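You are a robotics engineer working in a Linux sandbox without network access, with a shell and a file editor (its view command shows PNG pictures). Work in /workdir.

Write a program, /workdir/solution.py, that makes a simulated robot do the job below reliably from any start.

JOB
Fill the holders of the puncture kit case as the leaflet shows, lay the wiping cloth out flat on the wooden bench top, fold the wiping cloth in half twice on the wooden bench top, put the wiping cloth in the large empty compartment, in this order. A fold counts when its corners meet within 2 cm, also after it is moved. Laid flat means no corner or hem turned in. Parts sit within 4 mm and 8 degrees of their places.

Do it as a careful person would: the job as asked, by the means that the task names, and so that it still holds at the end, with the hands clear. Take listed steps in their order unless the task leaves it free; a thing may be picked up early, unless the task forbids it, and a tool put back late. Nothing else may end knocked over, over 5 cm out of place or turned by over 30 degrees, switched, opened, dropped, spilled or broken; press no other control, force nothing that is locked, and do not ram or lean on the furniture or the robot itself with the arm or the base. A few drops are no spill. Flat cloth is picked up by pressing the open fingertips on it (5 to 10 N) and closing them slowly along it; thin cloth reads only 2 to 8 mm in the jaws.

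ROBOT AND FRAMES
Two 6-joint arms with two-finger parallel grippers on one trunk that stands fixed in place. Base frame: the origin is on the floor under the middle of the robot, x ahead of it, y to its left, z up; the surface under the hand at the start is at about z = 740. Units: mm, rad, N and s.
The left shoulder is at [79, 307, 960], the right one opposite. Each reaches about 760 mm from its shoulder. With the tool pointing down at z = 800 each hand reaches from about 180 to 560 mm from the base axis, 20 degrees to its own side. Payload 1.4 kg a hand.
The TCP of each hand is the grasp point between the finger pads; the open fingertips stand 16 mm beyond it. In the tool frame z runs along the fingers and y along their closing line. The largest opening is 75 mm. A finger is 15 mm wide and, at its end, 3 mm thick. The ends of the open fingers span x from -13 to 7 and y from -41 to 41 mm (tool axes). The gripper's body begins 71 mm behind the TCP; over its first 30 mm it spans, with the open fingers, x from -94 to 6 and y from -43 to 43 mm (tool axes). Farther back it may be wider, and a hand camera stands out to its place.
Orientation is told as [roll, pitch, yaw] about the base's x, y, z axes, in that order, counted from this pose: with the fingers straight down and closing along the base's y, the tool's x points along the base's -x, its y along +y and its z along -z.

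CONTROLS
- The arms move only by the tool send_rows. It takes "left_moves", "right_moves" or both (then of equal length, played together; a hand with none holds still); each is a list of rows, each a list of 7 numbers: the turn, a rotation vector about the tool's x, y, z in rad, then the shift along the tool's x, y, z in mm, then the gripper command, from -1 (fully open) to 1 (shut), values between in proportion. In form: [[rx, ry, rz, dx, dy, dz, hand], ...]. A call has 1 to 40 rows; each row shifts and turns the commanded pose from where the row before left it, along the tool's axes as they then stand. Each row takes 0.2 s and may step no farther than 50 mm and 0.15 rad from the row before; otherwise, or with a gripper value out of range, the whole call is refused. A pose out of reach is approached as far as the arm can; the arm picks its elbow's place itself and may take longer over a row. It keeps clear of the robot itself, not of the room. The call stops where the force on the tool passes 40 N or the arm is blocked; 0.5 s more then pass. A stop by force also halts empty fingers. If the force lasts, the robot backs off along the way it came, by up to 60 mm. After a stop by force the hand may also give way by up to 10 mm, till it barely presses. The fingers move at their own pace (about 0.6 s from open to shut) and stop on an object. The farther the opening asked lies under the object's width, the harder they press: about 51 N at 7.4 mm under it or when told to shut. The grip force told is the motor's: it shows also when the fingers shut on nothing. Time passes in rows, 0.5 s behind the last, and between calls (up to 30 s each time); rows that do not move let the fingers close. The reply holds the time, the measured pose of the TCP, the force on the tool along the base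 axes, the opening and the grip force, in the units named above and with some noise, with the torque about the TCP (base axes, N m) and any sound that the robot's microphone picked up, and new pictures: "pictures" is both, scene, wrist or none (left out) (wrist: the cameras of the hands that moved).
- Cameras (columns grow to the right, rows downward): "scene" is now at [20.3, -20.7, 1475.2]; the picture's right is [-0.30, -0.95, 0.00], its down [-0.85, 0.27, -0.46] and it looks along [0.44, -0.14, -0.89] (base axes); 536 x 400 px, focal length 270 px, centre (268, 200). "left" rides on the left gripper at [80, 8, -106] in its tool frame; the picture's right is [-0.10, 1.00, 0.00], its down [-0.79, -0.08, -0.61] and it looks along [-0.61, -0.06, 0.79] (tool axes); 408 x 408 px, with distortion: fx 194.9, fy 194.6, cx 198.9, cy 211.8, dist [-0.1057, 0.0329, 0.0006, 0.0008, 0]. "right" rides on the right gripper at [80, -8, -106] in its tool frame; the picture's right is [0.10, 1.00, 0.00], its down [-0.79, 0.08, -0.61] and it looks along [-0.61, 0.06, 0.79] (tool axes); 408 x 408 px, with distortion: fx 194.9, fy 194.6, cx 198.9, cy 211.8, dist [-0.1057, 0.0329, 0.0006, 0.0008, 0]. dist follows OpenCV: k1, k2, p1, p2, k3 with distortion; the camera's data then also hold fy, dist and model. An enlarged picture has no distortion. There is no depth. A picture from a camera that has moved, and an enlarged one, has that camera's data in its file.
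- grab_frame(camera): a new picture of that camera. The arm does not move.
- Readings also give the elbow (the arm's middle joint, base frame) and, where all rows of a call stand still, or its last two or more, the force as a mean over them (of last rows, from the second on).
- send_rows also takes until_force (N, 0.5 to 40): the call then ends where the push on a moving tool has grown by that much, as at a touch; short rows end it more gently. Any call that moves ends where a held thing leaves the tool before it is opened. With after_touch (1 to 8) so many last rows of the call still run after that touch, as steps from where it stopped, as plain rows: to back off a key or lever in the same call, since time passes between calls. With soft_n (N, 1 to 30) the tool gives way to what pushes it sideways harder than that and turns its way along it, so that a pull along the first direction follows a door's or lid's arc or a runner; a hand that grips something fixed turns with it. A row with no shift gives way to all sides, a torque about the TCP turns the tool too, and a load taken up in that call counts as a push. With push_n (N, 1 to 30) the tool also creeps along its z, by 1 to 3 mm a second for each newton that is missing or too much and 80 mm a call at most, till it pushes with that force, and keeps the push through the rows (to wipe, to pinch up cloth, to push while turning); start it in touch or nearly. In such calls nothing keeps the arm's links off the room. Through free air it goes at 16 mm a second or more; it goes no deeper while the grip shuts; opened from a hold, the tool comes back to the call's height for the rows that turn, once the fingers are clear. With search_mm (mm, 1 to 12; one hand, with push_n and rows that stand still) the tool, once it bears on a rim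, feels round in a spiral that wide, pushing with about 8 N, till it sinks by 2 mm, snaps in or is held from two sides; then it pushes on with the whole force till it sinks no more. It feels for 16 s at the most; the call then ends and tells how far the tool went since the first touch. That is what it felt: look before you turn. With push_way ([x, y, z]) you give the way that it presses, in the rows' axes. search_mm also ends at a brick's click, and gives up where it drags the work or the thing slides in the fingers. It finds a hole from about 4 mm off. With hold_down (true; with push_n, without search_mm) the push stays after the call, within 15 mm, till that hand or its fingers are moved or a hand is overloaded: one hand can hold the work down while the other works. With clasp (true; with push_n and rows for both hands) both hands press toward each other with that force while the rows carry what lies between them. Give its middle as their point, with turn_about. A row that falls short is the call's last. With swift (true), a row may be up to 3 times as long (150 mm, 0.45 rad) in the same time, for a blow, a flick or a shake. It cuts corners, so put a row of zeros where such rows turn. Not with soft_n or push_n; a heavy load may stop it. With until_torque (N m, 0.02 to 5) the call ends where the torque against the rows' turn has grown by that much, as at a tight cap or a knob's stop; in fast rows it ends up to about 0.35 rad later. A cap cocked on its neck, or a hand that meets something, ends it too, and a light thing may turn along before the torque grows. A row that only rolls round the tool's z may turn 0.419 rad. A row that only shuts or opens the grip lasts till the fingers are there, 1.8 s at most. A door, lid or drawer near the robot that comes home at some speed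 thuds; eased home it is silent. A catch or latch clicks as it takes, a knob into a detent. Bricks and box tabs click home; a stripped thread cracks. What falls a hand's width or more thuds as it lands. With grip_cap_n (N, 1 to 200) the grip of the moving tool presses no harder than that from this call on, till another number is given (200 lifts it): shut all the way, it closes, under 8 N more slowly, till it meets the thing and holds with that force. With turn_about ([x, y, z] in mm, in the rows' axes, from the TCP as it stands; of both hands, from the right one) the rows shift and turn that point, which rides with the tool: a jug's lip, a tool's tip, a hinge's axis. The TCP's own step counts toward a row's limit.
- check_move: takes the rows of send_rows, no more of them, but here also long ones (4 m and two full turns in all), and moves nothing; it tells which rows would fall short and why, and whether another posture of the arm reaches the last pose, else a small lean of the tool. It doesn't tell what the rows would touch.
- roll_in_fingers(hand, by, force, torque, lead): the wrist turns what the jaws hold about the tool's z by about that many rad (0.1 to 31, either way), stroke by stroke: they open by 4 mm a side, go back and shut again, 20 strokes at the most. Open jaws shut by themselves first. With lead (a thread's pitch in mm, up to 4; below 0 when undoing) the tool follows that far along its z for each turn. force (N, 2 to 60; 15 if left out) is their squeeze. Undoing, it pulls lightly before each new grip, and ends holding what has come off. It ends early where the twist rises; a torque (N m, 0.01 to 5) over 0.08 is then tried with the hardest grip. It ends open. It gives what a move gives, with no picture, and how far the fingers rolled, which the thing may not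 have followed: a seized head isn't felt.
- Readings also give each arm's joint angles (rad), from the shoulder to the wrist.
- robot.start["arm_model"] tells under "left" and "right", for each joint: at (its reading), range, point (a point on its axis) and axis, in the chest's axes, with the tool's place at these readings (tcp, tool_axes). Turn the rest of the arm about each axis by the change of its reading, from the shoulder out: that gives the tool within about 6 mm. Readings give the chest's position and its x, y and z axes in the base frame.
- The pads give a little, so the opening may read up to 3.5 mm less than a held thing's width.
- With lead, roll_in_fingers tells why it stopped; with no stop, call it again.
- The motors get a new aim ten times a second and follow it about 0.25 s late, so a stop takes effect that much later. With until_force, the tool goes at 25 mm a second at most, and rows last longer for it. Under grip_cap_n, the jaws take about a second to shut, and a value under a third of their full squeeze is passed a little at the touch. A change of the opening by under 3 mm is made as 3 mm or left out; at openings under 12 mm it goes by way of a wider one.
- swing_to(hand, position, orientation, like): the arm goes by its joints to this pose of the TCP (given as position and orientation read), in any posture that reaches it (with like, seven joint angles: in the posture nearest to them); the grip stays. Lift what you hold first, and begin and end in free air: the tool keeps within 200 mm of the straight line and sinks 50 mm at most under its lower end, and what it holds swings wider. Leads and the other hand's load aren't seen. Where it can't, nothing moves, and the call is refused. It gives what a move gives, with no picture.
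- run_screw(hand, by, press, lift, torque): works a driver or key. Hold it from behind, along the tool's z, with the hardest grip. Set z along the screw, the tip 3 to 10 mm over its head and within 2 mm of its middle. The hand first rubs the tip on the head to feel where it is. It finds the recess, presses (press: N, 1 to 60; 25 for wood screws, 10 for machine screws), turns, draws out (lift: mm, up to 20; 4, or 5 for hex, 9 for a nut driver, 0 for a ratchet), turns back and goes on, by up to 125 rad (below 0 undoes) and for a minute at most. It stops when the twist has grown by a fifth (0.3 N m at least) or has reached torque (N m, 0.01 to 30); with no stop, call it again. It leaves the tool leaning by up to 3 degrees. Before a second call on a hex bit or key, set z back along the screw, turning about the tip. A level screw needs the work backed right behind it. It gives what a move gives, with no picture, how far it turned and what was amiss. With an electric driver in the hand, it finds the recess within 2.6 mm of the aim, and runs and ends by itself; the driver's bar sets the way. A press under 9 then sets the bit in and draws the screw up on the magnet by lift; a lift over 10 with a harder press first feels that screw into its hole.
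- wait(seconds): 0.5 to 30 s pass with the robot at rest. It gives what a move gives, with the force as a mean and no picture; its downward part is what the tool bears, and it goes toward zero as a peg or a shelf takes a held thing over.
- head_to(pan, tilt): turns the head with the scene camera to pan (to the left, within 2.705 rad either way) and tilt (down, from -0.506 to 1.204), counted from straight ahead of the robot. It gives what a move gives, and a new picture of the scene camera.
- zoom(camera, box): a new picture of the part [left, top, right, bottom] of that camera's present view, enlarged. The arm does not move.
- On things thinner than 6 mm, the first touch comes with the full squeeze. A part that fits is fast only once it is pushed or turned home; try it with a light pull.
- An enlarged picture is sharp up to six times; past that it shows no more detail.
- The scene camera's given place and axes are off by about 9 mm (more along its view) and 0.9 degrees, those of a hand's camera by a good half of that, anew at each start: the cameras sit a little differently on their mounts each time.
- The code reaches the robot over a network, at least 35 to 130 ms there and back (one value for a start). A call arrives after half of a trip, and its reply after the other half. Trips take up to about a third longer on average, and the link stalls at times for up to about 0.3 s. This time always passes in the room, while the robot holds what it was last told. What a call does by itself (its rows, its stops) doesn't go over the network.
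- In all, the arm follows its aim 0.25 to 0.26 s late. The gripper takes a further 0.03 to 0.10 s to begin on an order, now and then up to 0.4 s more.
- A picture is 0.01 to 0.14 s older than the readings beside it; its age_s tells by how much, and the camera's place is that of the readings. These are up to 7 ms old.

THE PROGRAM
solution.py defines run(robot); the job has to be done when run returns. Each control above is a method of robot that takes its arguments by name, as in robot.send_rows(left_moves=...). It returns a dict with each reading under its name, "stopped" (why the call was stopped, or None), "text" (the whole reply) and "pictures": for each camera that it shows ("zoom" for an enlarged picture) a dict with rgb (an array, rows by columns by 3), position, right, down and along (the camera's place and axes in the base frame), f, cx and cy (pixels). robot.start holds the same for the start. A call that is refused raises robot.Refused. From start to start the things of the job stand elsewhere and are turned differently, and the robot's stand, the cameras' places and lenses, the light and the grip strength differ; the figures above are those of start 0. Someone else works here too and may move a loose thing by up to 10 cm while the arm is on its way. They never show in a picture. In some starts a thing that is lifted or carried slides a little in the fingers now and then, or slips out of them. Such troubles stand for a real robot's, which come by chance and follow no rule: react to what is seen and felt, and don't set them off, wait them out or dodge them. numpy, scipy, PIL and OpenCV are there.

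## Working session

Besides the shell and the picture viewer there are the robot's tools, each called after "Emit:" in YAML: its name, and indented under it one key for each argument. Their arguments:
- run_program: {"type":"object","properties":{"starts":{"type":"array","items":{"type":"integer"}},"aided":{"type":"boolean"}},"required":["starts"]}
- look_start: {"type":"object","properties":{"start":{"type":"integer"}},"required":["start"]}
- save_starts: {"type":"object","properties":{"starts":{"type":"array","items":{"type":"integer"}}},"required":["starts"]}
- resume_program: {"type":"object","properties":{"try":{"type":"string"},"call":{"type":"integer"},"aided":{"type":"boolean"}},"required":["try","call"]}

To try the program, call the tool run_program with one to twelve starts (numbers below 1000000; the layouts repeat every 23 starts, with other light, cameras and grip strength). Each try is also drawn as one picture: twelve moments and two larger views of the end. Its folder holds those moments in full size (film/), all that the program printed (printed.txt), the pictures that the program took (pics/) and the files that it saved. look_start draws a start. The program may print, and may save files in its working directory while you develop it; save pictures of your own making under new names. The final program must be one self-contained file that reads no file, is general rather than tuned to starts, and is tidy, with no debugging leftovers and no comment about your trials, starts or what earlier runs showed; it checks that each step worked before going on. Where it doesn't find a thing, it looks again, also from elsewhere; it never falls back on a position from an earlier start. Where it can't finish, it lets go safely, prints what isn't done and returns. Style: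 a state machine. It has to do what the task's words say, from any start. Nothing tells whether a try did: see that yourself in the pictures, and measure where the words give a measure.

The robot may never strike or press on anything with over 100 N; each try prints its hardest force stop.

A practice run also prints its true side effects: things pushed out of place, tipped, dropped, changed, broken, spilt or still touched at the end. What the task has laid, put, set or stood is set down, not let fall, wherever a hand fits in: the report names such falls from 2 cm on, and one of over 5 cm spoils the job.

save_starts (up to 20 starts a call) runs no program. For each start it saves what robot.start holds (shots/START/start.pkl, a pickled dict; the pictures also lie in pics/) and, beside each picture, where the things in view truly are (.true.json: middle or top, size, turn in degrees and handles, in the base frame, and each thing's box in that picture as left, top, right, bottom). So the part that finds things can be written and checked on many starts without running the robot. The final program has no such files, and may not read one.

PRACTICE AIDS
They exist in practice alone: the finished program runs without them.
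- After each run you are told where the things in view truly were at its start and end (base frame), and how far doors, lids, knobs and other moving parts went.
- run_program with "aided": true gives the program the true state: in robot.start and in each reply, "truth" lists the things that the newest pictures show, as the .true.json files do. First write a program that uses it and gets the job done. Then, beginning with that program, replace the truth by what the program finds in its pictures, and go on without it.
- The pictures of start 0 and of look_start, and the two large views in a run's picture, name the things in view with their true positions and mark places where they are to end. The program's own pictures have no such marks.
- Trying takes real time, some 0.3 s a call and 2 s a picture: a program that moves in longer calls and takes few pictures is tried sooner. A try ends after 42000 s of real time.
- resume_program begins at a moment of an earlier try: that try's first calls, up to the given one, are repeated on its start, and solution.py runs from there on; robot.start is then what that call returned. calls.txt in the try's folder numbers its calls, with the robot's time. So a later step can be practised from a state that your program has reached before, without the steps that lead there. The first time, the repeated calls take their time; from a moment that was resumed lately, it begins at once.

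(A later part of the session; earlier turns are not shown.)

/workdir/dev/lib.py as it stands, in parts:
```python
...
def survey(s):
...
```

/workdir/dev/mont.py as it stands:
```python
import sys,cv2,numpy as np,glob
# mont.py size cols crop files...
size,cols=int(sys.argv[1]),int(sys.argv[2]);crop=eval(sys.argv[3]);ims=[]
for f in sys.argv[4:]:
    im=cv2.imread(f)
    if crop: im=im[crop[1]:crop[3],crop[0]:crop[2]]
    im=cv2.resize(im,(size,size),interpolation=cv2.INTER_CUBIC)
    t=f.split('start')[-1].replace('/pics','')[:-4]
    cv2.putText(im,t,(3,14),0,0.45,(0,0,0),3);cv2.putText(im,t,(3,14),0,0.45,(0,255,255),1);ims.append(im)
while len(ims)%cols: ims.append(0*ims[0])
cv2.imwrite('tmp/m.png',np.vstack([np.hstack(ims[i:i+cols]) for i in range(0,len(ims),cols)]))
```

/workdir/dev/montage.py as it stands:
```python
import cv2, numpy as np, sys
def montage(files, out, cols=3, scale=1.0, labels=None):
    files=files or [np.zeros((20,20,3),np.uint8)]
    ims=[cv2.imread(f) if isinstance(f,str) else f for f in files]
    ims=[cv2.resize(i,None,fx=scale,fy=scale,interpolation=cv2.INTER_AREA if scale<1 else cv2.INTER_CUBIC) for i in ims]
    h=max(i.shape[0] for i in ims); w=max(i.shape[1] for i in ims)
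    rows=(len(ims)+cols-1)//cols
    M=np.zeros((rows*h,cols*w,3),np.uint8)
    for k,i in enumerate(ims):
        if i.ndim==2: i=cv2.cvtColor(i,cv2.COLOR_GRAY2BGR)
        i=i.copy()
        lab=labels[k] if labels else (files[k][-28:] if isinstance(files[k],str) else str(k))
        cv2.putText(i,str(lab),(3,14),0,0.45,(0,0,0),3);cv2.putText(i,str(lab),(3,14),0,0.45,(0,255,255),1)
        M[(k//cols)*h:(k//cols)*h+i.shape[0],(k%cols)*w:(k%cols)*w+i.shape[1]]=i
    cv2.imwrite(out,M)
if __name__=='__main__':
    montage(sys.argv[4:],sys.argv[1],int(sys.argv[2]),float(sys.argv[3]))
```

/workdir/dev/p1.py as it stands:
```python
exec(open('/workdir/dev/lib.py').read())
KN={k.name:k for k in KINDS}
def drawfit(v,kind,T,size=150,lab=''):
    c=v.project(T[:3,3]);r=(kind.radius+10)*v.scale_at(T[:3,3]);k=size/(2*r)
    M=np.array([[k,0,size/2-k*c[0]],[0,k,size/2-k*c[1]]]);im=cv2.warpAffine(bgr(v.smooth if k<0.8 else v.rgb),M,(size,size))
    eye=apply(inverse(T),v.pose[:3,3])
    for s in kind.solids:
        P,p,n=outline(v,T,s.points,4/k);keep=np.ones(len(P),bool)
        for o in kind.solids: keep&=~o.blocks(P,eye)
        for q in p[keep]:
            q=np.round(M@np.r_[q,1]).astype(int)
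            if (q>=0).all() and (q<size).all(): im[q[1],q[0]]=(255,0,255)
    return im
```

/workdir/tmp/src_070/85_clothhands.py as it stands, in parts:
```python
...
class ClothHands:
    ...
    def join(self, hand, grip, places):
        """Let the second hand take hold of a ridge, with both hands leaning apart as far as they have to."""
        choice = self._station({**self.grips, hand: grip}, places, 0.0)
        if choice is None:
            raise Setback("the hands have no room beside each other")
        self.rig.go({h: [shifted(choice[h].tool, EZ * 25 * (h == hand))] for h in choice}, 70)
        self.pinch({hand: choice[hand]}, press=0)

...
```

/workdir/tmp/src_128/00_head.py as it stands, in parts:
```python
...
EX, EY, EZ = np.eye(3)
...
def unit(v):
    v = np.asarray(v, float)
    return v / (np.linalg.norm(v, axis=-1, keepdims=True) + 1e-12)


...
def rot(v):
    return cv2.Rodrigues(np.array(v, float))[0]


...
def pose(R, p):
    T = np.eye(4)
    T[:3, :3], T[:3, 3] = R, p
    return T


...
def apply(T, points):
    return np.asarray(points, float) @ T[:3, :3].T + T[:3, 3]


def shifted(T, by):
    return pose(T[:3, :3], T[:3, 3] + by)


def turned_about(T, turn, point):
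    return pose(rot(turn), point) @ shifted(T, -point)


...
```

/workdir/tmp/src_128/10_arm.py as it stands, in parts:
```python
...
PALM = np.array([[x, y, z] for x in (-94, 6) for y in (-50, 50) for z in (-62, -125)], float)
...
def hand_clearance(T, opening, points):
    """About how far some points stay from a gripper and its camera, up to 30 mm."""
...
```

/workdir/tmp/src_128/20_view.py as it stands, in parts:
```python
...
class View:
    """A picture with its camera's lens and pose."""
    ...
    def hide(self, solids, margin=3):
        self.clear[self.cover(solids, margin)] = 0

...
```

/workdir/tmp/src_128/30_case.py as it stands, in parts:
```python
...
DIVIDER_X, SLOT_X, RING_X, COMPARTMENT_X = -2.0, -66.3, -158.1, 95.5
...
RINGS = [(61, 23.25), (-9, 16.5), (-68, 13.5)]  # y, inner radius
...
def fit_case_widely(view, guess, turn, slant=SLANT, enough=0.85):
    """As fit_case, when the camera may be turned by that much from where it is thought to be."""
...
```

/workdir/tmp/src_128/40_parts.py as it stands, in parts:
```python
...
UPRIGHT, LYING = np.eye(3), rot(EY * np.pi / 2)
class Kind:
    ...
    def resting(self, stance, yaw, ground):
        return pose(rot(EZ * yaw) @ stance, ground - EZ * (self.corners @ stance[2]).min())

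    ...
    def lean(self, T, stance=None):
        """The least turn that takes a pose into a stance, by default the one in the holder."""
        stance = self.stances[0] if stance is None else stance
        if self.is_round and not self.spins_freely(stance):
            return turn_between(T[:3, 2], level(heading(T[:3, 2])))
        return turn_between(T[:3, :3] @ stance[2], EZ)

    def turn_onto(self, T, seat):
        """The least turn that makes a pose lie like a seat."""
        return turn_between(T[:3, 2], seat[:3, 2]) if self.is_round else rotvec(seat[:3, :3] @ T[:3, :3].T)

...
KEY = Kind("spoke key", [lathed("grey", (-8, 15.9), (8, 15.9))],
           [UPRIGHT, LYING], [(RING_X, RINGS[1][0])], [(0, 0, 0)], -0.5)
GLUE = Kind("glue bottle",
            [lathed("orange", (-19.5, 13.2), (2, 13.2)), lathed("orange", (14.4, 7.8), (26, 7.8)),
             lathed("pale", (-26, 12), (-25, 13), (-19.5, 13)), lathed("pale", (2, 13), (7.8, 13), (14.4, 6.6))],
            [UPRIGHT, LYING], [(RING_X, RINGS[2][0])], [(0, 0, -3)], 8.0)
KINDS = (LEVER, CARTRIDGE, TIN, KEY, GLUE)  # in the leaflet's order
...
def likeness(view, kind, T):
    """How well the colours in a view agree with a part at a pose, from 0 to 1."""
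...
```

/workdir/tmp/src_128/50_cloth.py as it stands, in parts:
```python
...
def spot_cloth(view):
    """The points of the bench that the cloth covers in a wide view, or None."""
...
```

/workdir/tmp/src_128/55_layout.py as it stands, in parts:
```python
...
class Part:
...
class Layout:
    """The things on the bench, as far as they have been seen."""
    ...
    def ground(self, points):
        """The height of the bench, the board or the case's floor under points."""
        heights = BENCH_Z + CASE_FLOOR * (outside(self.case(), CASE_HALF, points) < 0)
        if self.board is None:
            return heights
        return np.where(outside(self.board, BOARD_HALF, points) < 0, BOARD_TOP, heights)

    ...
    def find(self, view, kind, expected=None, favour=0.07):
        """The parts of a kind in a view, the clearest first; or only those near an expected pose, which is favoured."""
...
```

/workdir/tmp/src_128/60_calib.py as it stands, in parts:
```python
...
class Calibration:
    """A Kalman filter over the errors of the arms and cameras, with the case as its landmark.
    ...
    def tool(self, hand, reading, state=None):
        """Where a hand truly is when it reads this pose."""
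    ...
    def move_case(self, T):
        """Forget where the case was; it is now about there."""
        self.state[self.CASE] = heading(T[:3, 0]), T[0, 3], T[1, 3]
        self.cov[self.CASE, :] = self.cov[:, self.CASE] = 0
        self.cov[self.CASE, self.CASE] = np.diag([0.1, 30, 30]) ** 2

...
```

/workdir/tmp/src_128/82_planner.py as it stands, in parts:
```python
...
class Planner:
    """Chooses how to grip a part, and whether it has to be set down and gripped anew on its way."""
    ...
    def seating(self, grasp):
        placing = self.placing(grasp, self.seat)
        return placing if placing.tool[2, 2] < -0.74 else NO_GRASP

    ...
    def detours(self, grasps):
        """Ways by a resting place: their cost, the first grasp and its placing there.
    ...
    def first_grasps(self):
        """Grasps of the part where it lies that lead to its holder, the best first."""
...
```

View /workdir/tmp/m.png

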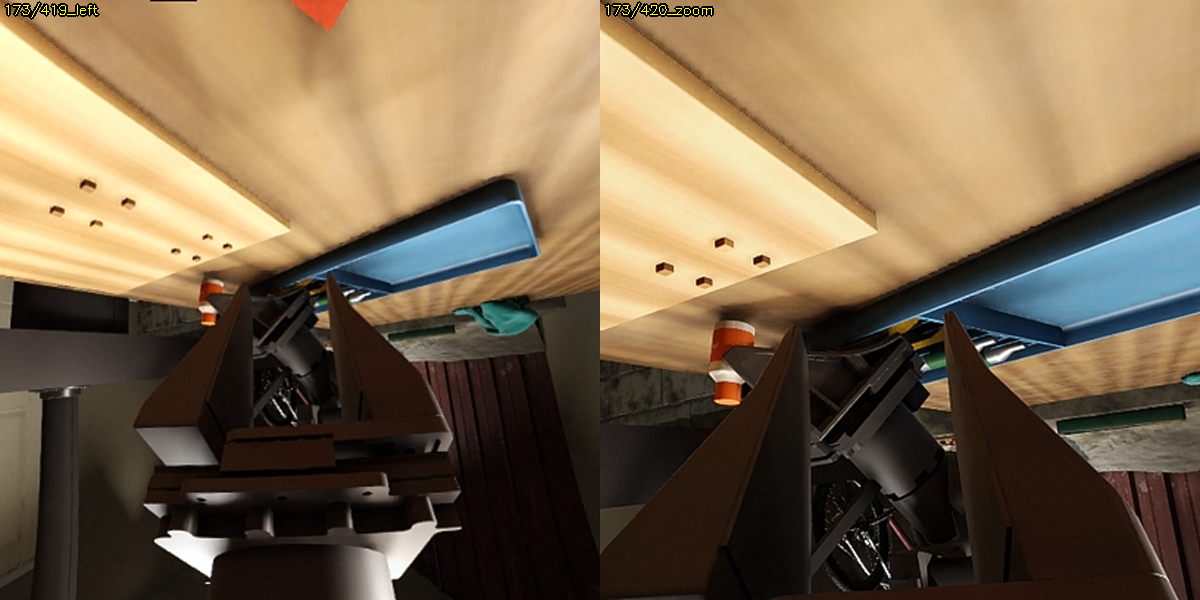

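```bash
cd /workdir && ls dev | tr '\n' ' '; cat dev/off.py; grep -l "Planner(" dev/*.py; ls -d runs/*/ | while read d; do ls $d*.pkl >/dev/null 2>&1 && echo -n "$(basename $d) "; done | tail -c 600
```

```text
armfit.py armfit2.py armfit3.py arms.py ba.py base0.py build.sh c.sh casefit.py corners.py debug.py deck.py e1.py e10.py e11.py e2.py e3.py e4.py e5.py e6.py e7.py e8.py e9.py embed.py f.py f.sh f2.py fake.py fing.py fits.py g.py j.sh jo.py k.py k0.py l.sh lib.py lint.py m.sh mont.py montage.py off.py p.sh p1.py p1f.py p2.py p3.py p4.py p5.py p6.py p7.py pic.py pr.py release.py seats.py seats.txt seg.py shape.py st.py sub.py sub2.py sw.py t.py tops.py tw.sh u.py u.txt ue.py um.py us.py wrap.py x.py y.py exec(open('/workdir/dev/lib.py').read())
class R(Rig):
    def __init__(s,st):
        s.calibration=Calibration.__new__(Calibration);s.calibration.__dict__.update(st['cal']);s.jaws=dict(st['jaws'])
def work(f):
    st=pickle.load(open(glob.glob(f)[0],'rb'));w=ClothWork.__new__(ClothWork);w.rig=R(st);w.hands=ClothHands(w.rig);w.y=st['yc'];w.folding_place=np.array([375,min(w.y+43,-40),740.]);return w
def vload(f):
    rgb,P,fo,ce,c,off=pickle.load(open(glob.glob(f)[0],'rb'))
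    v=View(dict(rgb=rgb,position=P[:3,3],right=P[:3,0],down=P[:3,1],along=P[:3,2],f=np.ravel(fo)[0],cx=ce[0],cy=ce[1]));v.centre=ce;v.focal=fo
    k=apply(off,c[0]['own_corners']) if c else None
    return v,k,ClothMap(v,spot_cloth(v).mean(0))
dev/p3.py
0 123_start152 123_start153 123_start156 123_start157 123_start159 123_start161 123_start162 123_start163 123_start168 123_start170 123_start172 124_start150 124_start152 124_start153 124_start156 124_start157 124_start159 124_start161 124_start162 124_start163 124_start167 124_start170 124_start172 125_start150 125_start152 125_start153 125_start156 125_start157 125_start159 125_start161 125_start162 125_start163 125_start167 125_start170 125_start172 126_start151 126_start154 126_start155 126_start158 126_start160 126_start164 126_start165 127_start158 127_start165 127_start166 127_start171 
```

```bash
cd /workdir && cat dev/lib.py; cat dev/p3.py; ls runs/117_* -d | tr '\n' ' '; ls runs/118_* -d | tr '\n' ' ';  ls runs/125_start150/*.pkl | head -30 | xargs -n1 basename | tr '\n' ' '; cat dev/j.sh; grep -n "def trace_state" -A16 dev/debug.py; ls shots | tr '\n' ' '
```

```text
import glob,sys,pickle,json
sys.path.insert(0,'/workdir/dev')
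from montage import montage
for _f in sorted(glob.glob('/workdir/src/*.py'))+['/workdir/dev/debug.py']: exec(compile(open(_f).read(),_f,'exec'))
def loadview(f):
    rgb,P,fo,ce,*rest=pickle.load(open(f,'rb'))
    v=View(dict(rgb=rgb,f=fo[0],fy=fo[1],cx=ce[0]+.5,cy=ce[1]+.5,right=P[:3,0],down=P[:3,1],along=P[:3,2],position=P[:3,3]))
    return v,rest
def truths(s):
    T={}
    for f in sorted(glob.glob(f'/workdir/shots/{s}/pics/*.true.json')):
        d=json.load(open(f)); d=d if isinstance(d,list) else d.get('things',d)
        for t in d: T[(t['name'],tuple(t.get('centre',[0])))]=t
    return list(T.values())
def bgr(a): return np.ascontiguousarray(np.clip(a,0,255).astype(np.uint8)[...,::-1])
def survey(s):
    d=glob.glob(f'/workdir/runs/02[12]_start{s}')[0];S={}
    def ld(f):
        v,(e,c)=loadview(f);v.clear=c.astype(np.float32);return v,e
    S['scene'],(tr,S['off'],S['case'])=ld(glob.glob(d+'/*_scene.pkl')[0]);S['truth']=tr
    for k in ('heap','board'): S[k]=ld(glob.glob(d+f'/*_{k}.pkl')[0])[0]
    S['parts']=[ld(f) for f in sorted(glob.glob(d+'/*_part.pkl'))]
    S['get']=lambda n:[t for t in tr if t['name']==n]
    return S
exec(open('/workdir/dev/p1.py').read())
trace=lambda *a,**k:0
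for s in map(int,sys.argv[1:]):
    S=survey(s);cal=Calibration({});cal.move_case(S['case']);lay=Layout(cal);t=S['get']('puncture parts board')[0]
    lay.board=S['off']@pose(rot(EZ*np.radians(t['yaw']+90)),t['centre']);lay.cloth=spot_cloth(S['scene'])
    rig=type('R',(),dict(calibration=cal))
    for v,t in S['parts']:
        k=KN[t['name']];st=LYING if t['tilt']==90 else k.stances[0]
        lay.parts.append(Part(k,S['off']@pose(rot(EZ*np.radians(t['yaw']+90))@st,t['centre'])))
    o=[];t0=time.time()
    for i,p in enumerate(lay.parts):
        seat=lay.seat(p.kind,i%2 if i<4 else 0);P=Planner(rig,lay,p,seat,False);G=P.first_grasps()
        o.append('%s%.1f/%.1f%s'%(G[0].hand[0],G[0].cost,-G[0].tool[2,0],'' if P.seating(G[0]).cost<4 else 'D') if G else 'NONE%d'%len(P.grasps(p.pose)));p.pose=seat
    print(s-23,*o,'%.0fs'%(time.time()-t0))
runs/117_start150 runs/117_start151 runs/117_start152 runs/117_start153 runs/117_start154 runs/117_start155 runs/117_start156 runs/117_start157 runs/117_start158 runs/117_start159 runs/117_start160 runs/117_start161 runs/118_start162 runs/118_start163 runs/118_start164 runs/118_start165 runs/118_start166 runs/118_start167 runs/118_start168 runs/118_start169 runs/118_start170 runs/118_start171 runs/118_start172 0003_jfind_case.pkl 0009_jcalibrate.pkl 0039_jsurvey.pkl 0045_case.pkl 0045_jmake_room.pkl 0054_jspread.pkl 0058_v.pkl 0068_jspread.pkl 0072_v.pkl 0082_jspread.pkl 0086_v.pkl 0097_jspread.pkl 0101_v.pkl 0118_jspread.pkl 0123_v.pkl 0133_jspread.pkl 0137_jfold_once.pkl 0137_v.pkl 0140_v.pkl 0166_jinspect.pkl 0170_jfold_twice.pkl 0170_v.pkl 0173_v.pkl 0180_down.pkl 0184_jinspect.pkl 0188_jstow.pkl 0188_v.pkl 0194_v.pkl 0206_v.pkl 0212_jsettle.pkl #!/bin/bash
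# j.sh "variant dict args" [job pkl [experiment.py]]  : debug build of the whole job
cd /workdir; echo "def VARIANT(r): return dict($1)" > tmp/v.py
echo "_JOB=[]" >> tmp/v.py; for f in $2; do echo "_JOB.append('$(base64 -w0 $f)')" >> tmp/v.py; done
dev/build.sh tmp/v.py dev/e11.py $3
84:def trace_state(job,state):
85-    n=state.__name__;V['fold']=n in('fold_once','fold_twice','stow','restore','settle','inspect')
86-    if n not in('pick','place'):
87-        trace('STATE',n)
88-        _P(open('%04d_j%s.pkl'%(_DBG['n'],n),'wb')).dump((job,n,{k:v for k,v in _DBG.items()}))
89-    if n=='make_room' and thing('puncture kit case'):
90-        t=thing('puncture kit case')[0];_DBG['off']=job.rig.calibration.case()@inverse(pose(rot(EZ*np.radians(t['yaw']+90)),[*t['centre'][:2],740]))
91-    if n==V.get('stop'):
92-        if n=='restore': job.rig.park(*HANDS);trace_end(job)
93-        else: job.cloth.look()
94-        raise SystemExit
95-def trace_end(job):
96-    rig=job.rig;C=rig.calibration.case();c=apply(C,[95,0,0]);rig.turn_head(heading(c),1.0);m=ClothMap(rig.zoom_on(c,150),c,z=752);trace_cloth(m)
97-    if thing('puncture kit case'):
98-        rig.look('scene');trace('END',[true_part(k,i) for k in KINDS for i in range(len(k.seats))])
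99-def tc(rig,tag,cam='right'):
100-    if _tc() is None: return
0 1 10 11 12 13 14 15 16 17 18 19 2 20 21 22 3 4 5 6 7 8 9 
```

```bash
cd /workdir && head -12 dev/p1.py | cut -c1-200; cat > dev/p8.py <<'E'
exec(open('/workdir/dev/lib.py').read())
import time
trace=lambda *a,**k:0
KN={k.name:k for k in KINDS}
def back(P,T):
    pts=np.r_[P.clutter,P.walls];pts=pts[np.linalg.norm(pts-T[:3,3],axis=1)>50]
    pa=apply(T,PALM)
    return min(hand_clearance(T,P.kind.width+6,pts),(pa[:,2]-P.layout.ground(pa)).min())
def one(s):
    S=survey(s);cal=Calibration({});cal.move_case(S['case']);lay=Layout(cal);t=S['get']('puncture parts board')[0]
    lack=265-apply(S['case'],[[RING_X,y,0] for y,_ in RINGS])[:,0].min()
    if lack>35: cal.move_case(shifted(S['case'],EX*lack))
    lay.board=S['off']@pose(rot(EZ*np.radians(t['yaw']+90)),t['centre']);lay.cloth=spot_cloth(S['scene'])
    rig=type('R',(),dict(calibration=cal))
    for v,t in S['parts']:
        k=KN[t['name']];st=LYING if t['tilt']==90 else k.stances[0]
        lay.parts.append(Part(k,S['off']@pose(rot(EZ*np.radians(t['yaw']+90))@st,t['centre'])))
    o=[];t0=time.time()
    for i,p in enumerate(lay.parts):
        seat=lay.seat(p.kind,i%2 if i<4 else 0);w=p.kind.name[-3:]
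        for _ in range(4):
            P=Planner(rig,lay,p,seat,False);G=P.first_grasps()
            if not G: w+=' NONE';break
            g=G[0];P=Planner(rig,lay,p,seat,True);se=P.seating(g)
            ways=P.detours([g._replace(cost=0)]) if se.cost>3 else []
            d=bool(ways and ways[0][0]<1.5*se.cost);pl=ways[0][2] if d else se
            if pl.tool is None: w+=' NOPLACE';break
            a,b=back(P,g.tool),back(P,pl.tool)
            if d or min(a,b)<16: w+=' %s(%.1f,%d>%.1f,%d c%.1f)'%('D' if d else '',g.tool[2,0],a,pl.tool[2,0],b,pl.cost)
            if not d: break
            T=pl.tool@g.hold
            st=min(p.kind.stances,key=lambda st:np.linalg.norm(p.kind.lean(T,st)))
            p.pose=turned_about(T,p.kind.lean(T,st),T[:3,3]);w+='@%d,%d'%tuple(T[:2,3])
        p.pose=seat
        if len(w)>3:o.append(w)
    return ' '.join([str(s-23),*o,'%.0fs'%(time.time()-t0)])
if __name__=='__main__':
    from multiprocessing import Pool
    for l in Pool(4).map(one,list(map(int,sys.argv[1:])) or range(23,46)): print(l)
E
nproc; OMP_NUM_THREADS=1 python3 dev/p8.py
```

```text
exec(open('/workdir/dev/lib.py').read())
KN={k.name:k for k in KINDS}
def drawfit(v,kind,T,size=150,lab=''):
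    c=v.project(T[:3,3]);r=(kind.radius+10)*v.scale_at(T[:3,3]);k=size/(2*r)
    M=np.array([[k,0,size/2-k*c[0]],[0,k,size/2-k*c[1]]]);im=cv2.warpAffine(bgr(v.smooth if k<0.8 else v.rgb),M,(size,size))
    eye=apply(inverse(T),v.pose[:3,3])
    for s in kind.solids:
        P,p,n=outline(v,T,s.points,4/k);keep=np.ones(len(P),bool)
        for o in kind.solids: keep&=~o.blocks(P,eye)
        for q in p[keep]:
            q=np.round(M@np.r_[q,1]).astype(int)
            if (q>=0).all() and (q<size).all(): im[q[1],q[0]]=(255,0,255)
2
0 ver (0.2,25>0.2,10 c0.5) tin (0.0,22>0.0,13 c0.3) key (0.0,13>0.0,20 c0.3) 6s
1 ver D(0.0,30>0.0,27 c0.4)@300,24 ver D(0.0,25>-0.0,16 c0.5)@300,-2 tin (0.1,19>0.1,11 c0.9) 8s
2 tin (0.0,30>0.0,12 c0.4) tle (0.0,30>0.0,15 c0.3) 6s
3 tin (0.0,30>0.0,13 c0.3) key (0.0,15>0.0,17 c0.4) 6s
4 dge (0.1,8>0.1,16 c0.5) tin (0.0,20>0.0,11 c0.3) key (0.0,14>0.0,17 c0.3) 5s
5 key (0.0,30>0.0,14 c0.3) 7s
6 tin (0.0,15>0.0,12 c0.4) key (0.0,18>0.0,12 c0.3) tle (-0.3,30>-0.3,15 c0.6) 9s
7 tin (0.0,29>0.0,11 c0.4) 7s
8 ver (0.2,30>0.2,11 c1.5) tin (0.0,14>0.0,11 c0.4) 6s
9 dge D(0.0,30>0.0,30 c0.5)@286,-119 tle D(0.6,18>-0.7,30 c2.2)@313,-119 18s
10 ver D(0.0,30>0.0,30 c0.6)@434,-5 dge (0.2,30>0.2,11 c0.6) tle (0.1,30>0.1,15 c0.6) 6s
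11 tin (0.0,17>0.0,13 c0.4) key (0.0,9>0.0,17 c0.4) 6s
12 tin (0.0,22>0.0,13 c0.3) tle D(0.6,9>-0.7,30 c2.1)@297,-21 15s
13 ver (0.2,30>0.2,10 c1.6) tin (0.0,30>0.0,11 c0.5) 6s
14 dge (0.3,30>0.3,14 c1.5) tin (0.0,30>0.0,12 c0.5) 6s
15 ver D(0.0,30>0.0,26 c0.4)@282,1 tin (0.0,15>0.0,13 c0.5) 10s
16 tin (0.0,30>0.0,12 c0.4) key (0.0,14>0.0,17 c0.5) 6s
17 tin (0.1,13>0.1,12 c0.4) key (0.1,20>0.1,11 c0.4) tle (0.0,30>0.0,15 c0.3) 7s
18 ver D(-0.4,30>-0.4,30 c0.9)@342,-262 ver D(0.0,22>-0.0,30 c0.4)@342,-262 dge D(0.0,30>0.0,30 c0.4)@342,-235 dge D(0.0,30>0.0,30 c0.4)@342,-235 tle D(0.6,6>-0.7,30 c1.8)@315,-19 13s
19 tin (0.0,21>0.0,12 c0.4) key (0.0,9>0.0,14 c0.3) tle (0.0,30>0.0,15 c0.7) 3s
20 ver (0.1,30>0.1,15 c0.8) dge (0.1,30>0.1,14 c0.4) tin (0.1,30>0.1,13 c0.3) key (0.0,9>0.0,20 c0.3) 5s
21 tin (0.1,30>0.1,13 c0.3) key (0.1,8>0.1,18 c0.3) 3s
22 tin (0.0,30>0.0,13 c0.4) key (0.0,13>0.0,17 c0.4) 5s
```

```bash
cd /workdir && cat > dev/p9.py <<'E'
src=open('/workdir/dev/p8.py').read().split("if __name__")[0]
src=src.replace("    o=[];t0=time.time()\n","""    o=[];t0=time.time()
    for i,p in enumerate(lay.parts[:6]): p.pose=lay.seat(p.kind,i%2 if i<4 else 0)
    lay.parts[6].pose=GLUE.resting(LYING,np.radians(YAW),np.array([*XY,740.]))
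""").replace("seat=lay.seat(p.kind,i%2 if i<4 else 0);w","seat=lay.seat(p.kind,i%2 if i<4 else 0)\n        if i<6: continue\n        w").replace("def one(s):","def one(a):\n    s,XY,YAW=a").replace("str(s-23)","str((s-23,XY,YAW))")
exec(src)
from multiprocessing import Pool
J=[(35,(300,-21),y) for y in (-76,-30,30,90,150,-150,-110)]+[(41,(315,-19),y) for y in (-90,0,90,180)]+[(32,(313,-119),y) for y in (-90,0,90,180)]
for l in Pool(2).map(one,J): print(l)
E
OMP_NUM_THREADS=1 python3 dev/p9.py
```

```text
(12, (300, -21), -76) tle D(-0.6,16>0.7,0 c1.8)@297,-21 5s
(12, (300, -21), -30) tle D(0.5,4>-0.8,2 c2.3)@297,-21 4s
(12, (300, -21), 30) tle D(0.6,9>-0.7,30 c2.1)@297,-21 5s
(12, (300, -21), 90) tle D(-0.6,30>0.7,9 c1.8)@297,-21 4s
(12, (300, -21), 150) tle (-0.8,30>0.6,6 c1.5) 2s
(12, (300, -21), -150) tle (-0.8,26>0.6,6 c1.5) 2s
(12, (300, -21), -110) tle D(-0.6,7>0.7,0 c1.8)@297,-21 4s
(18, (315, -19), -90) tle D(-0.6,16>0.7,10 c1.8)@288,-46 4s
(18, (315, -19), 0) tle D(0.4,30>-0.9,16 c2.6)@288,-46 4s
(18, (315, -19), 90) tle D(-0.6,30>0.7,18 c1.8)@288,-46 4s
(18, (315, -19), 180) tle (-0.8,30>0.6,6 c1.9) 2s
(9, (313, -119), -90) tle D(-0.6,17>0.7,9 c1.7)@286,-119 5s
(9, (313, -119), 0) tle D(0.5,12>-0.8,29 c2.3)@340,-92 4s
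(9, (313, -119), 90) tle D(0.6,9>-0.7,13 c2.1)@313,-119 4s
(9, (313, -119), 180) tle (-0.8,30>0.6,10 c1.5) 2s
```

```bash
cd /workdir && for d in runs/*/; do n=$(grep -c "GRASP glue" $d/printed.txt 2>/dev/null); [ "${n:-0}" -gt 1 ] && echo -n "$(basename $d):$n "; done; echo; grep -A14 "GRASP glue" runs/117_start150/printed.txt | cut -c1-150 | head -30; d=runs/128_start173/pics; python3 dev/mont.py 400 4 None $d/383_zoom.png $d/393_zoom.png $d/394_zoom.png $d/408_zoom.png
```

```text
029_start12:2 029_start9:2 030_start12:2 030_start18:2 030_start9:2 067_start5:2 067_start7:2 078_start1:3 078_start18:2 078_start21:2 078_start6:2 092_start47:3 092_start48:9 092_start58:2 100_start101:2 100_start110:2 
```

View /workdir/tmp/m.png

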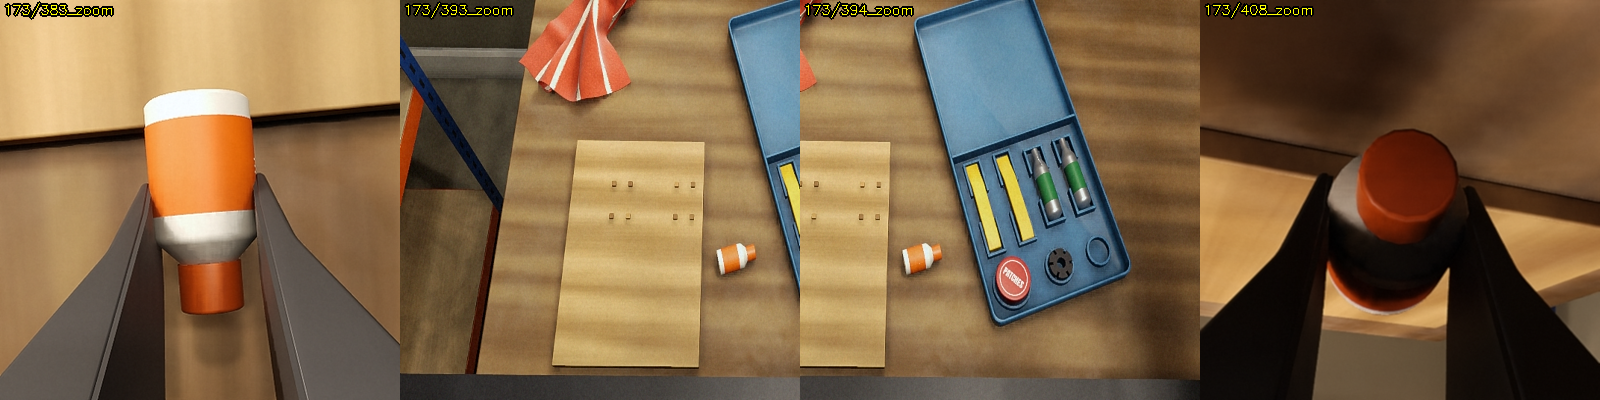

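```bash
cd /workdir && cat src/80_job.py | sed -n 1,75p; head -c 600 dev/seats.txt; cat > dev/kc.py <<'E'
exec(open('/workdir/dev/lib.py').read())
trace=lambda *a,**k:0
def pv(f):
    p=json.load(open(f[:-4]+'.json'));p['rgb']=cv2.imread(f)[...,::-1].copy()
    for k in ('position','right','down','along'): p[k]=np.array(p[k])
    return View(p)
def measure(v,guess,kind=None):
    kind=kind or KEY
    w=copy(v);w.clear=w.clear.copy()
    T,_,share=fit_case_widely(w,guess,0.06,enough=0.6)
    w.hide([apply(T@s,k.corners) for k in KINDS for s in k.seats],2)
    T,_,share=fit_case_widely(w,T,0.015,enough=0.6)
    cal=Calibration({});lay=Layout(cal);lay.case=lambda:T
    seat=T@kind.seats[0];o=[]
    for fav in (0.25,0.07):
        f=lay.find(v,kind,seat,fav)
        if not f: o.append(None);continue
        S=f[0].pose;askew=turned_about(seat,-kind.turn_onto(S,seat),seat[:3,3]);moves=apply(askew,kind.corners)-apply(seat,kind.corners)
        sight=unit(seat[:3,3]-v.pose[:3,3])
        o.append([round(float(x),2) for x in (f[0].score,*(np.linalg.norm(np.cross(m,sight),axis=-1).max() for m in (S[:3,3]-seat[:3,3],moves)))])
    return T,share,o
if __name__=='__main__':
    g=pose(rot(EZ*np.radians(17)),[449,-153,740])
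    for n in (362,369,395,420,472,635,444):
        v=pv(f'runs/128_start173/pics/{n}_zoom.png');T,sh,o=measure(v,g);print(n,round(sh,2),o,round(likeness(v,KEY,T@KEY.seats[0]),2))
E
python3 dev/kc.py
```

```text
# ----------------------------------------------------------------------------- the job

HEAD_POSES = ((0.0, 1.1), (-0.4, 1.0), (0.4, 1.0))


class Bench:
    """Finds the case with the scene camera and calibrates the arms on it."""

    def __init__(self, rig):
        self.rig, self.calibration = rig, rig.calibration

    def find_case(self):
        """Search the bench for the case and measure its pose anew."""
        for pan, tilt in HEAD_POSES:
            rough = spot_case(self.rig.turn_head(pan, tilt))
            if rough is None:
                continue
            view = self.rig.zoom_on(apply(rough, CASE_SHELL), 25)
            fits = [fit_case(view, T, T, ANY_SLANT, (20, 12, 8, 6)) for T in (rough, rough @ pose(rot(EZ * np.pi), 0))]
            T, info, share = fit_case_widely(view, max(fits, key=itemgetter(2))[0], 0.01, ANY_SLANT)
            trace("find_case", [f[2] for f in fits], share)
            if share > 0.3:
                self.calibration.move_case(T)
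                if self.calibration.see_case("scene", view, T, info):
                    return
        raise Setback("the case was not found")

    def check_case(self):
        """Make sure that the case is where it was, or find it."""
        if self.sight_case("scene", self.rig.zoom_on(apply(self.calibration.case(), CASE_SHELL), 25), 0.005) is None:
            self.find_case()

    def view_holders(self):
        return self.rig.zoom_on(apply(self.calibration.case(), [-95, 0, 0]), 120)

    def sight_case(self, camera, view, turn=0.02, least=0.26, slant=SLANT):
        """Fit the case in a view and learn from it; gives its pose there, or None.

        A fit has to find the least share of the walls, or half of that if it confirms what is known.
        """
        known = self.calibration.case()
        T, info, share = fit_case_widely(view, known, turn, slant)
        confirms = np.linalg.norm(apply(T, CASE_RIM) - apply(known, CASE_RIM), axis=1).max() < 5
        ok = share * (1 + confirms) > least and self.calibration.see_case(camera, view, T, info)
        trace("sight", camera, share, self.calibration.surprise, step_between(self.calibration.case(), T) * [57, 57, 57, 1, 1, 1])
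        return T if ok else None

    def resight_case(self, hand, view, turn=0.02):
        """The same, for a case that may have been moved since it was last seen."""
        self.calibration.move_case(self.calibration.case())
        return self.sight_case(hand, view, turn)

    def calibrate(self, hand):
        """Look at the case from poses spread over the hand's work space."""
        rig, views, learnt = self.rig, [], 0
        rig.jaws[hand] = 75.0
        for target in self._viewpoints(hand):
            rig.travel(hand, target, 850.0, 240.0, rest=1)
            views.append(rig.look(hand))
            learnt += self.sight_case(hand, views[-1], 0.08, 0.5, ANY_SLANT) is not None
        tips = find_fingertips(views, self.calibration.mounts[hand], rig.width(hand))
        trace("mount before", self.calibration.state[Calibration.ARM[hand]][12:18])
        if learnt < 4 or tips is None or not self.calibration.see_fingertips(hand, views[0], tips, rig.width(hand)):
            raise Setback(f"the {hand} arm could not be calibrated")
        trace("mount after", self.calibration.state[Calibration.ARM[hand]], self.calibration.surprise)

    def _viewpoints(self, hand, x=SLOT_X):
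        holders = apply(self.calibration.case(), [x, 0, 0])
        toward = bearing(hand, holders)
        wishes = [(0.0, 0.0, 930, 30), (0.9, 0.0, 880, 60), (1.5, 0.3, 860, 20), (0.3, 0.45, 870, 150),
                  (0.0, -0.2, 850, -40), (-0.7, 0.1, 870, 110), (-1.4, 0.25, 870, 40)]
        for roll, tilt, z, back in wishes:
            for retreat in np.arange(0, 1.01, 0.05):
                yaw = toward + roll * (1 - 0.8 * retreat)
150 452 -159 -75 371 -110 750 -74 381 -156 750 -75 407 -243 755 -75 393 -200 755 -75 284 -142 755 0 303 -210 752 0 318 -267 770 0
151 443 -113 -78 374 -103 750 -79 365 -58 750 -79 391 -194 755 -79 383 -148 755 -78 275 -85 755 0 289 -154 752 0 302 -212 770 0
152 464 -106 -77 383 -56 750 -77 394 -100 750 -77 415 -189 755 103 404 -144 755 -77 297 -84 755 0 313 -151 752 0 327 -209 770 0
153 513 -114 -106 457 -74 750 -106 469 -30 750 -106 445 -118 755 -106 430 -162 755 -106 377 -13 755 0 359 -79 752 0 342 -135 770 0
154 444 -64 -84 376 -49 750 -84 372 -3 750 -84 386 -140 755 -84 380 -95 755 -84 280362 0.44 [[0.94, 6.88, 0.82], [0.8, 6.88, 0.82]] 0.54
369 1.0 [[0.79, 3.32, 1.27], [0.68, 3.32, 1.27]] 0.8
395 1.0 [[0.95, 1.98, 0.12], [0.81, 1.98, 0.12]] 0.8
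420 0.99 [[0.73, 4.22, 0.8], [0.63, 4.22, 0.8]] 0.86
472 0.99 [[0.72, 4.43, 1.0], [0.62, 4.43, 1.0]] 0.86
635 0.99 [[0.74, 4.37, 1.03], [0.63, 4.37, 1.03]] 0.86
444 0.31 [[0.7, 3.66, 1.85], [0.6, 3.66, 1.85]] 0.88
```

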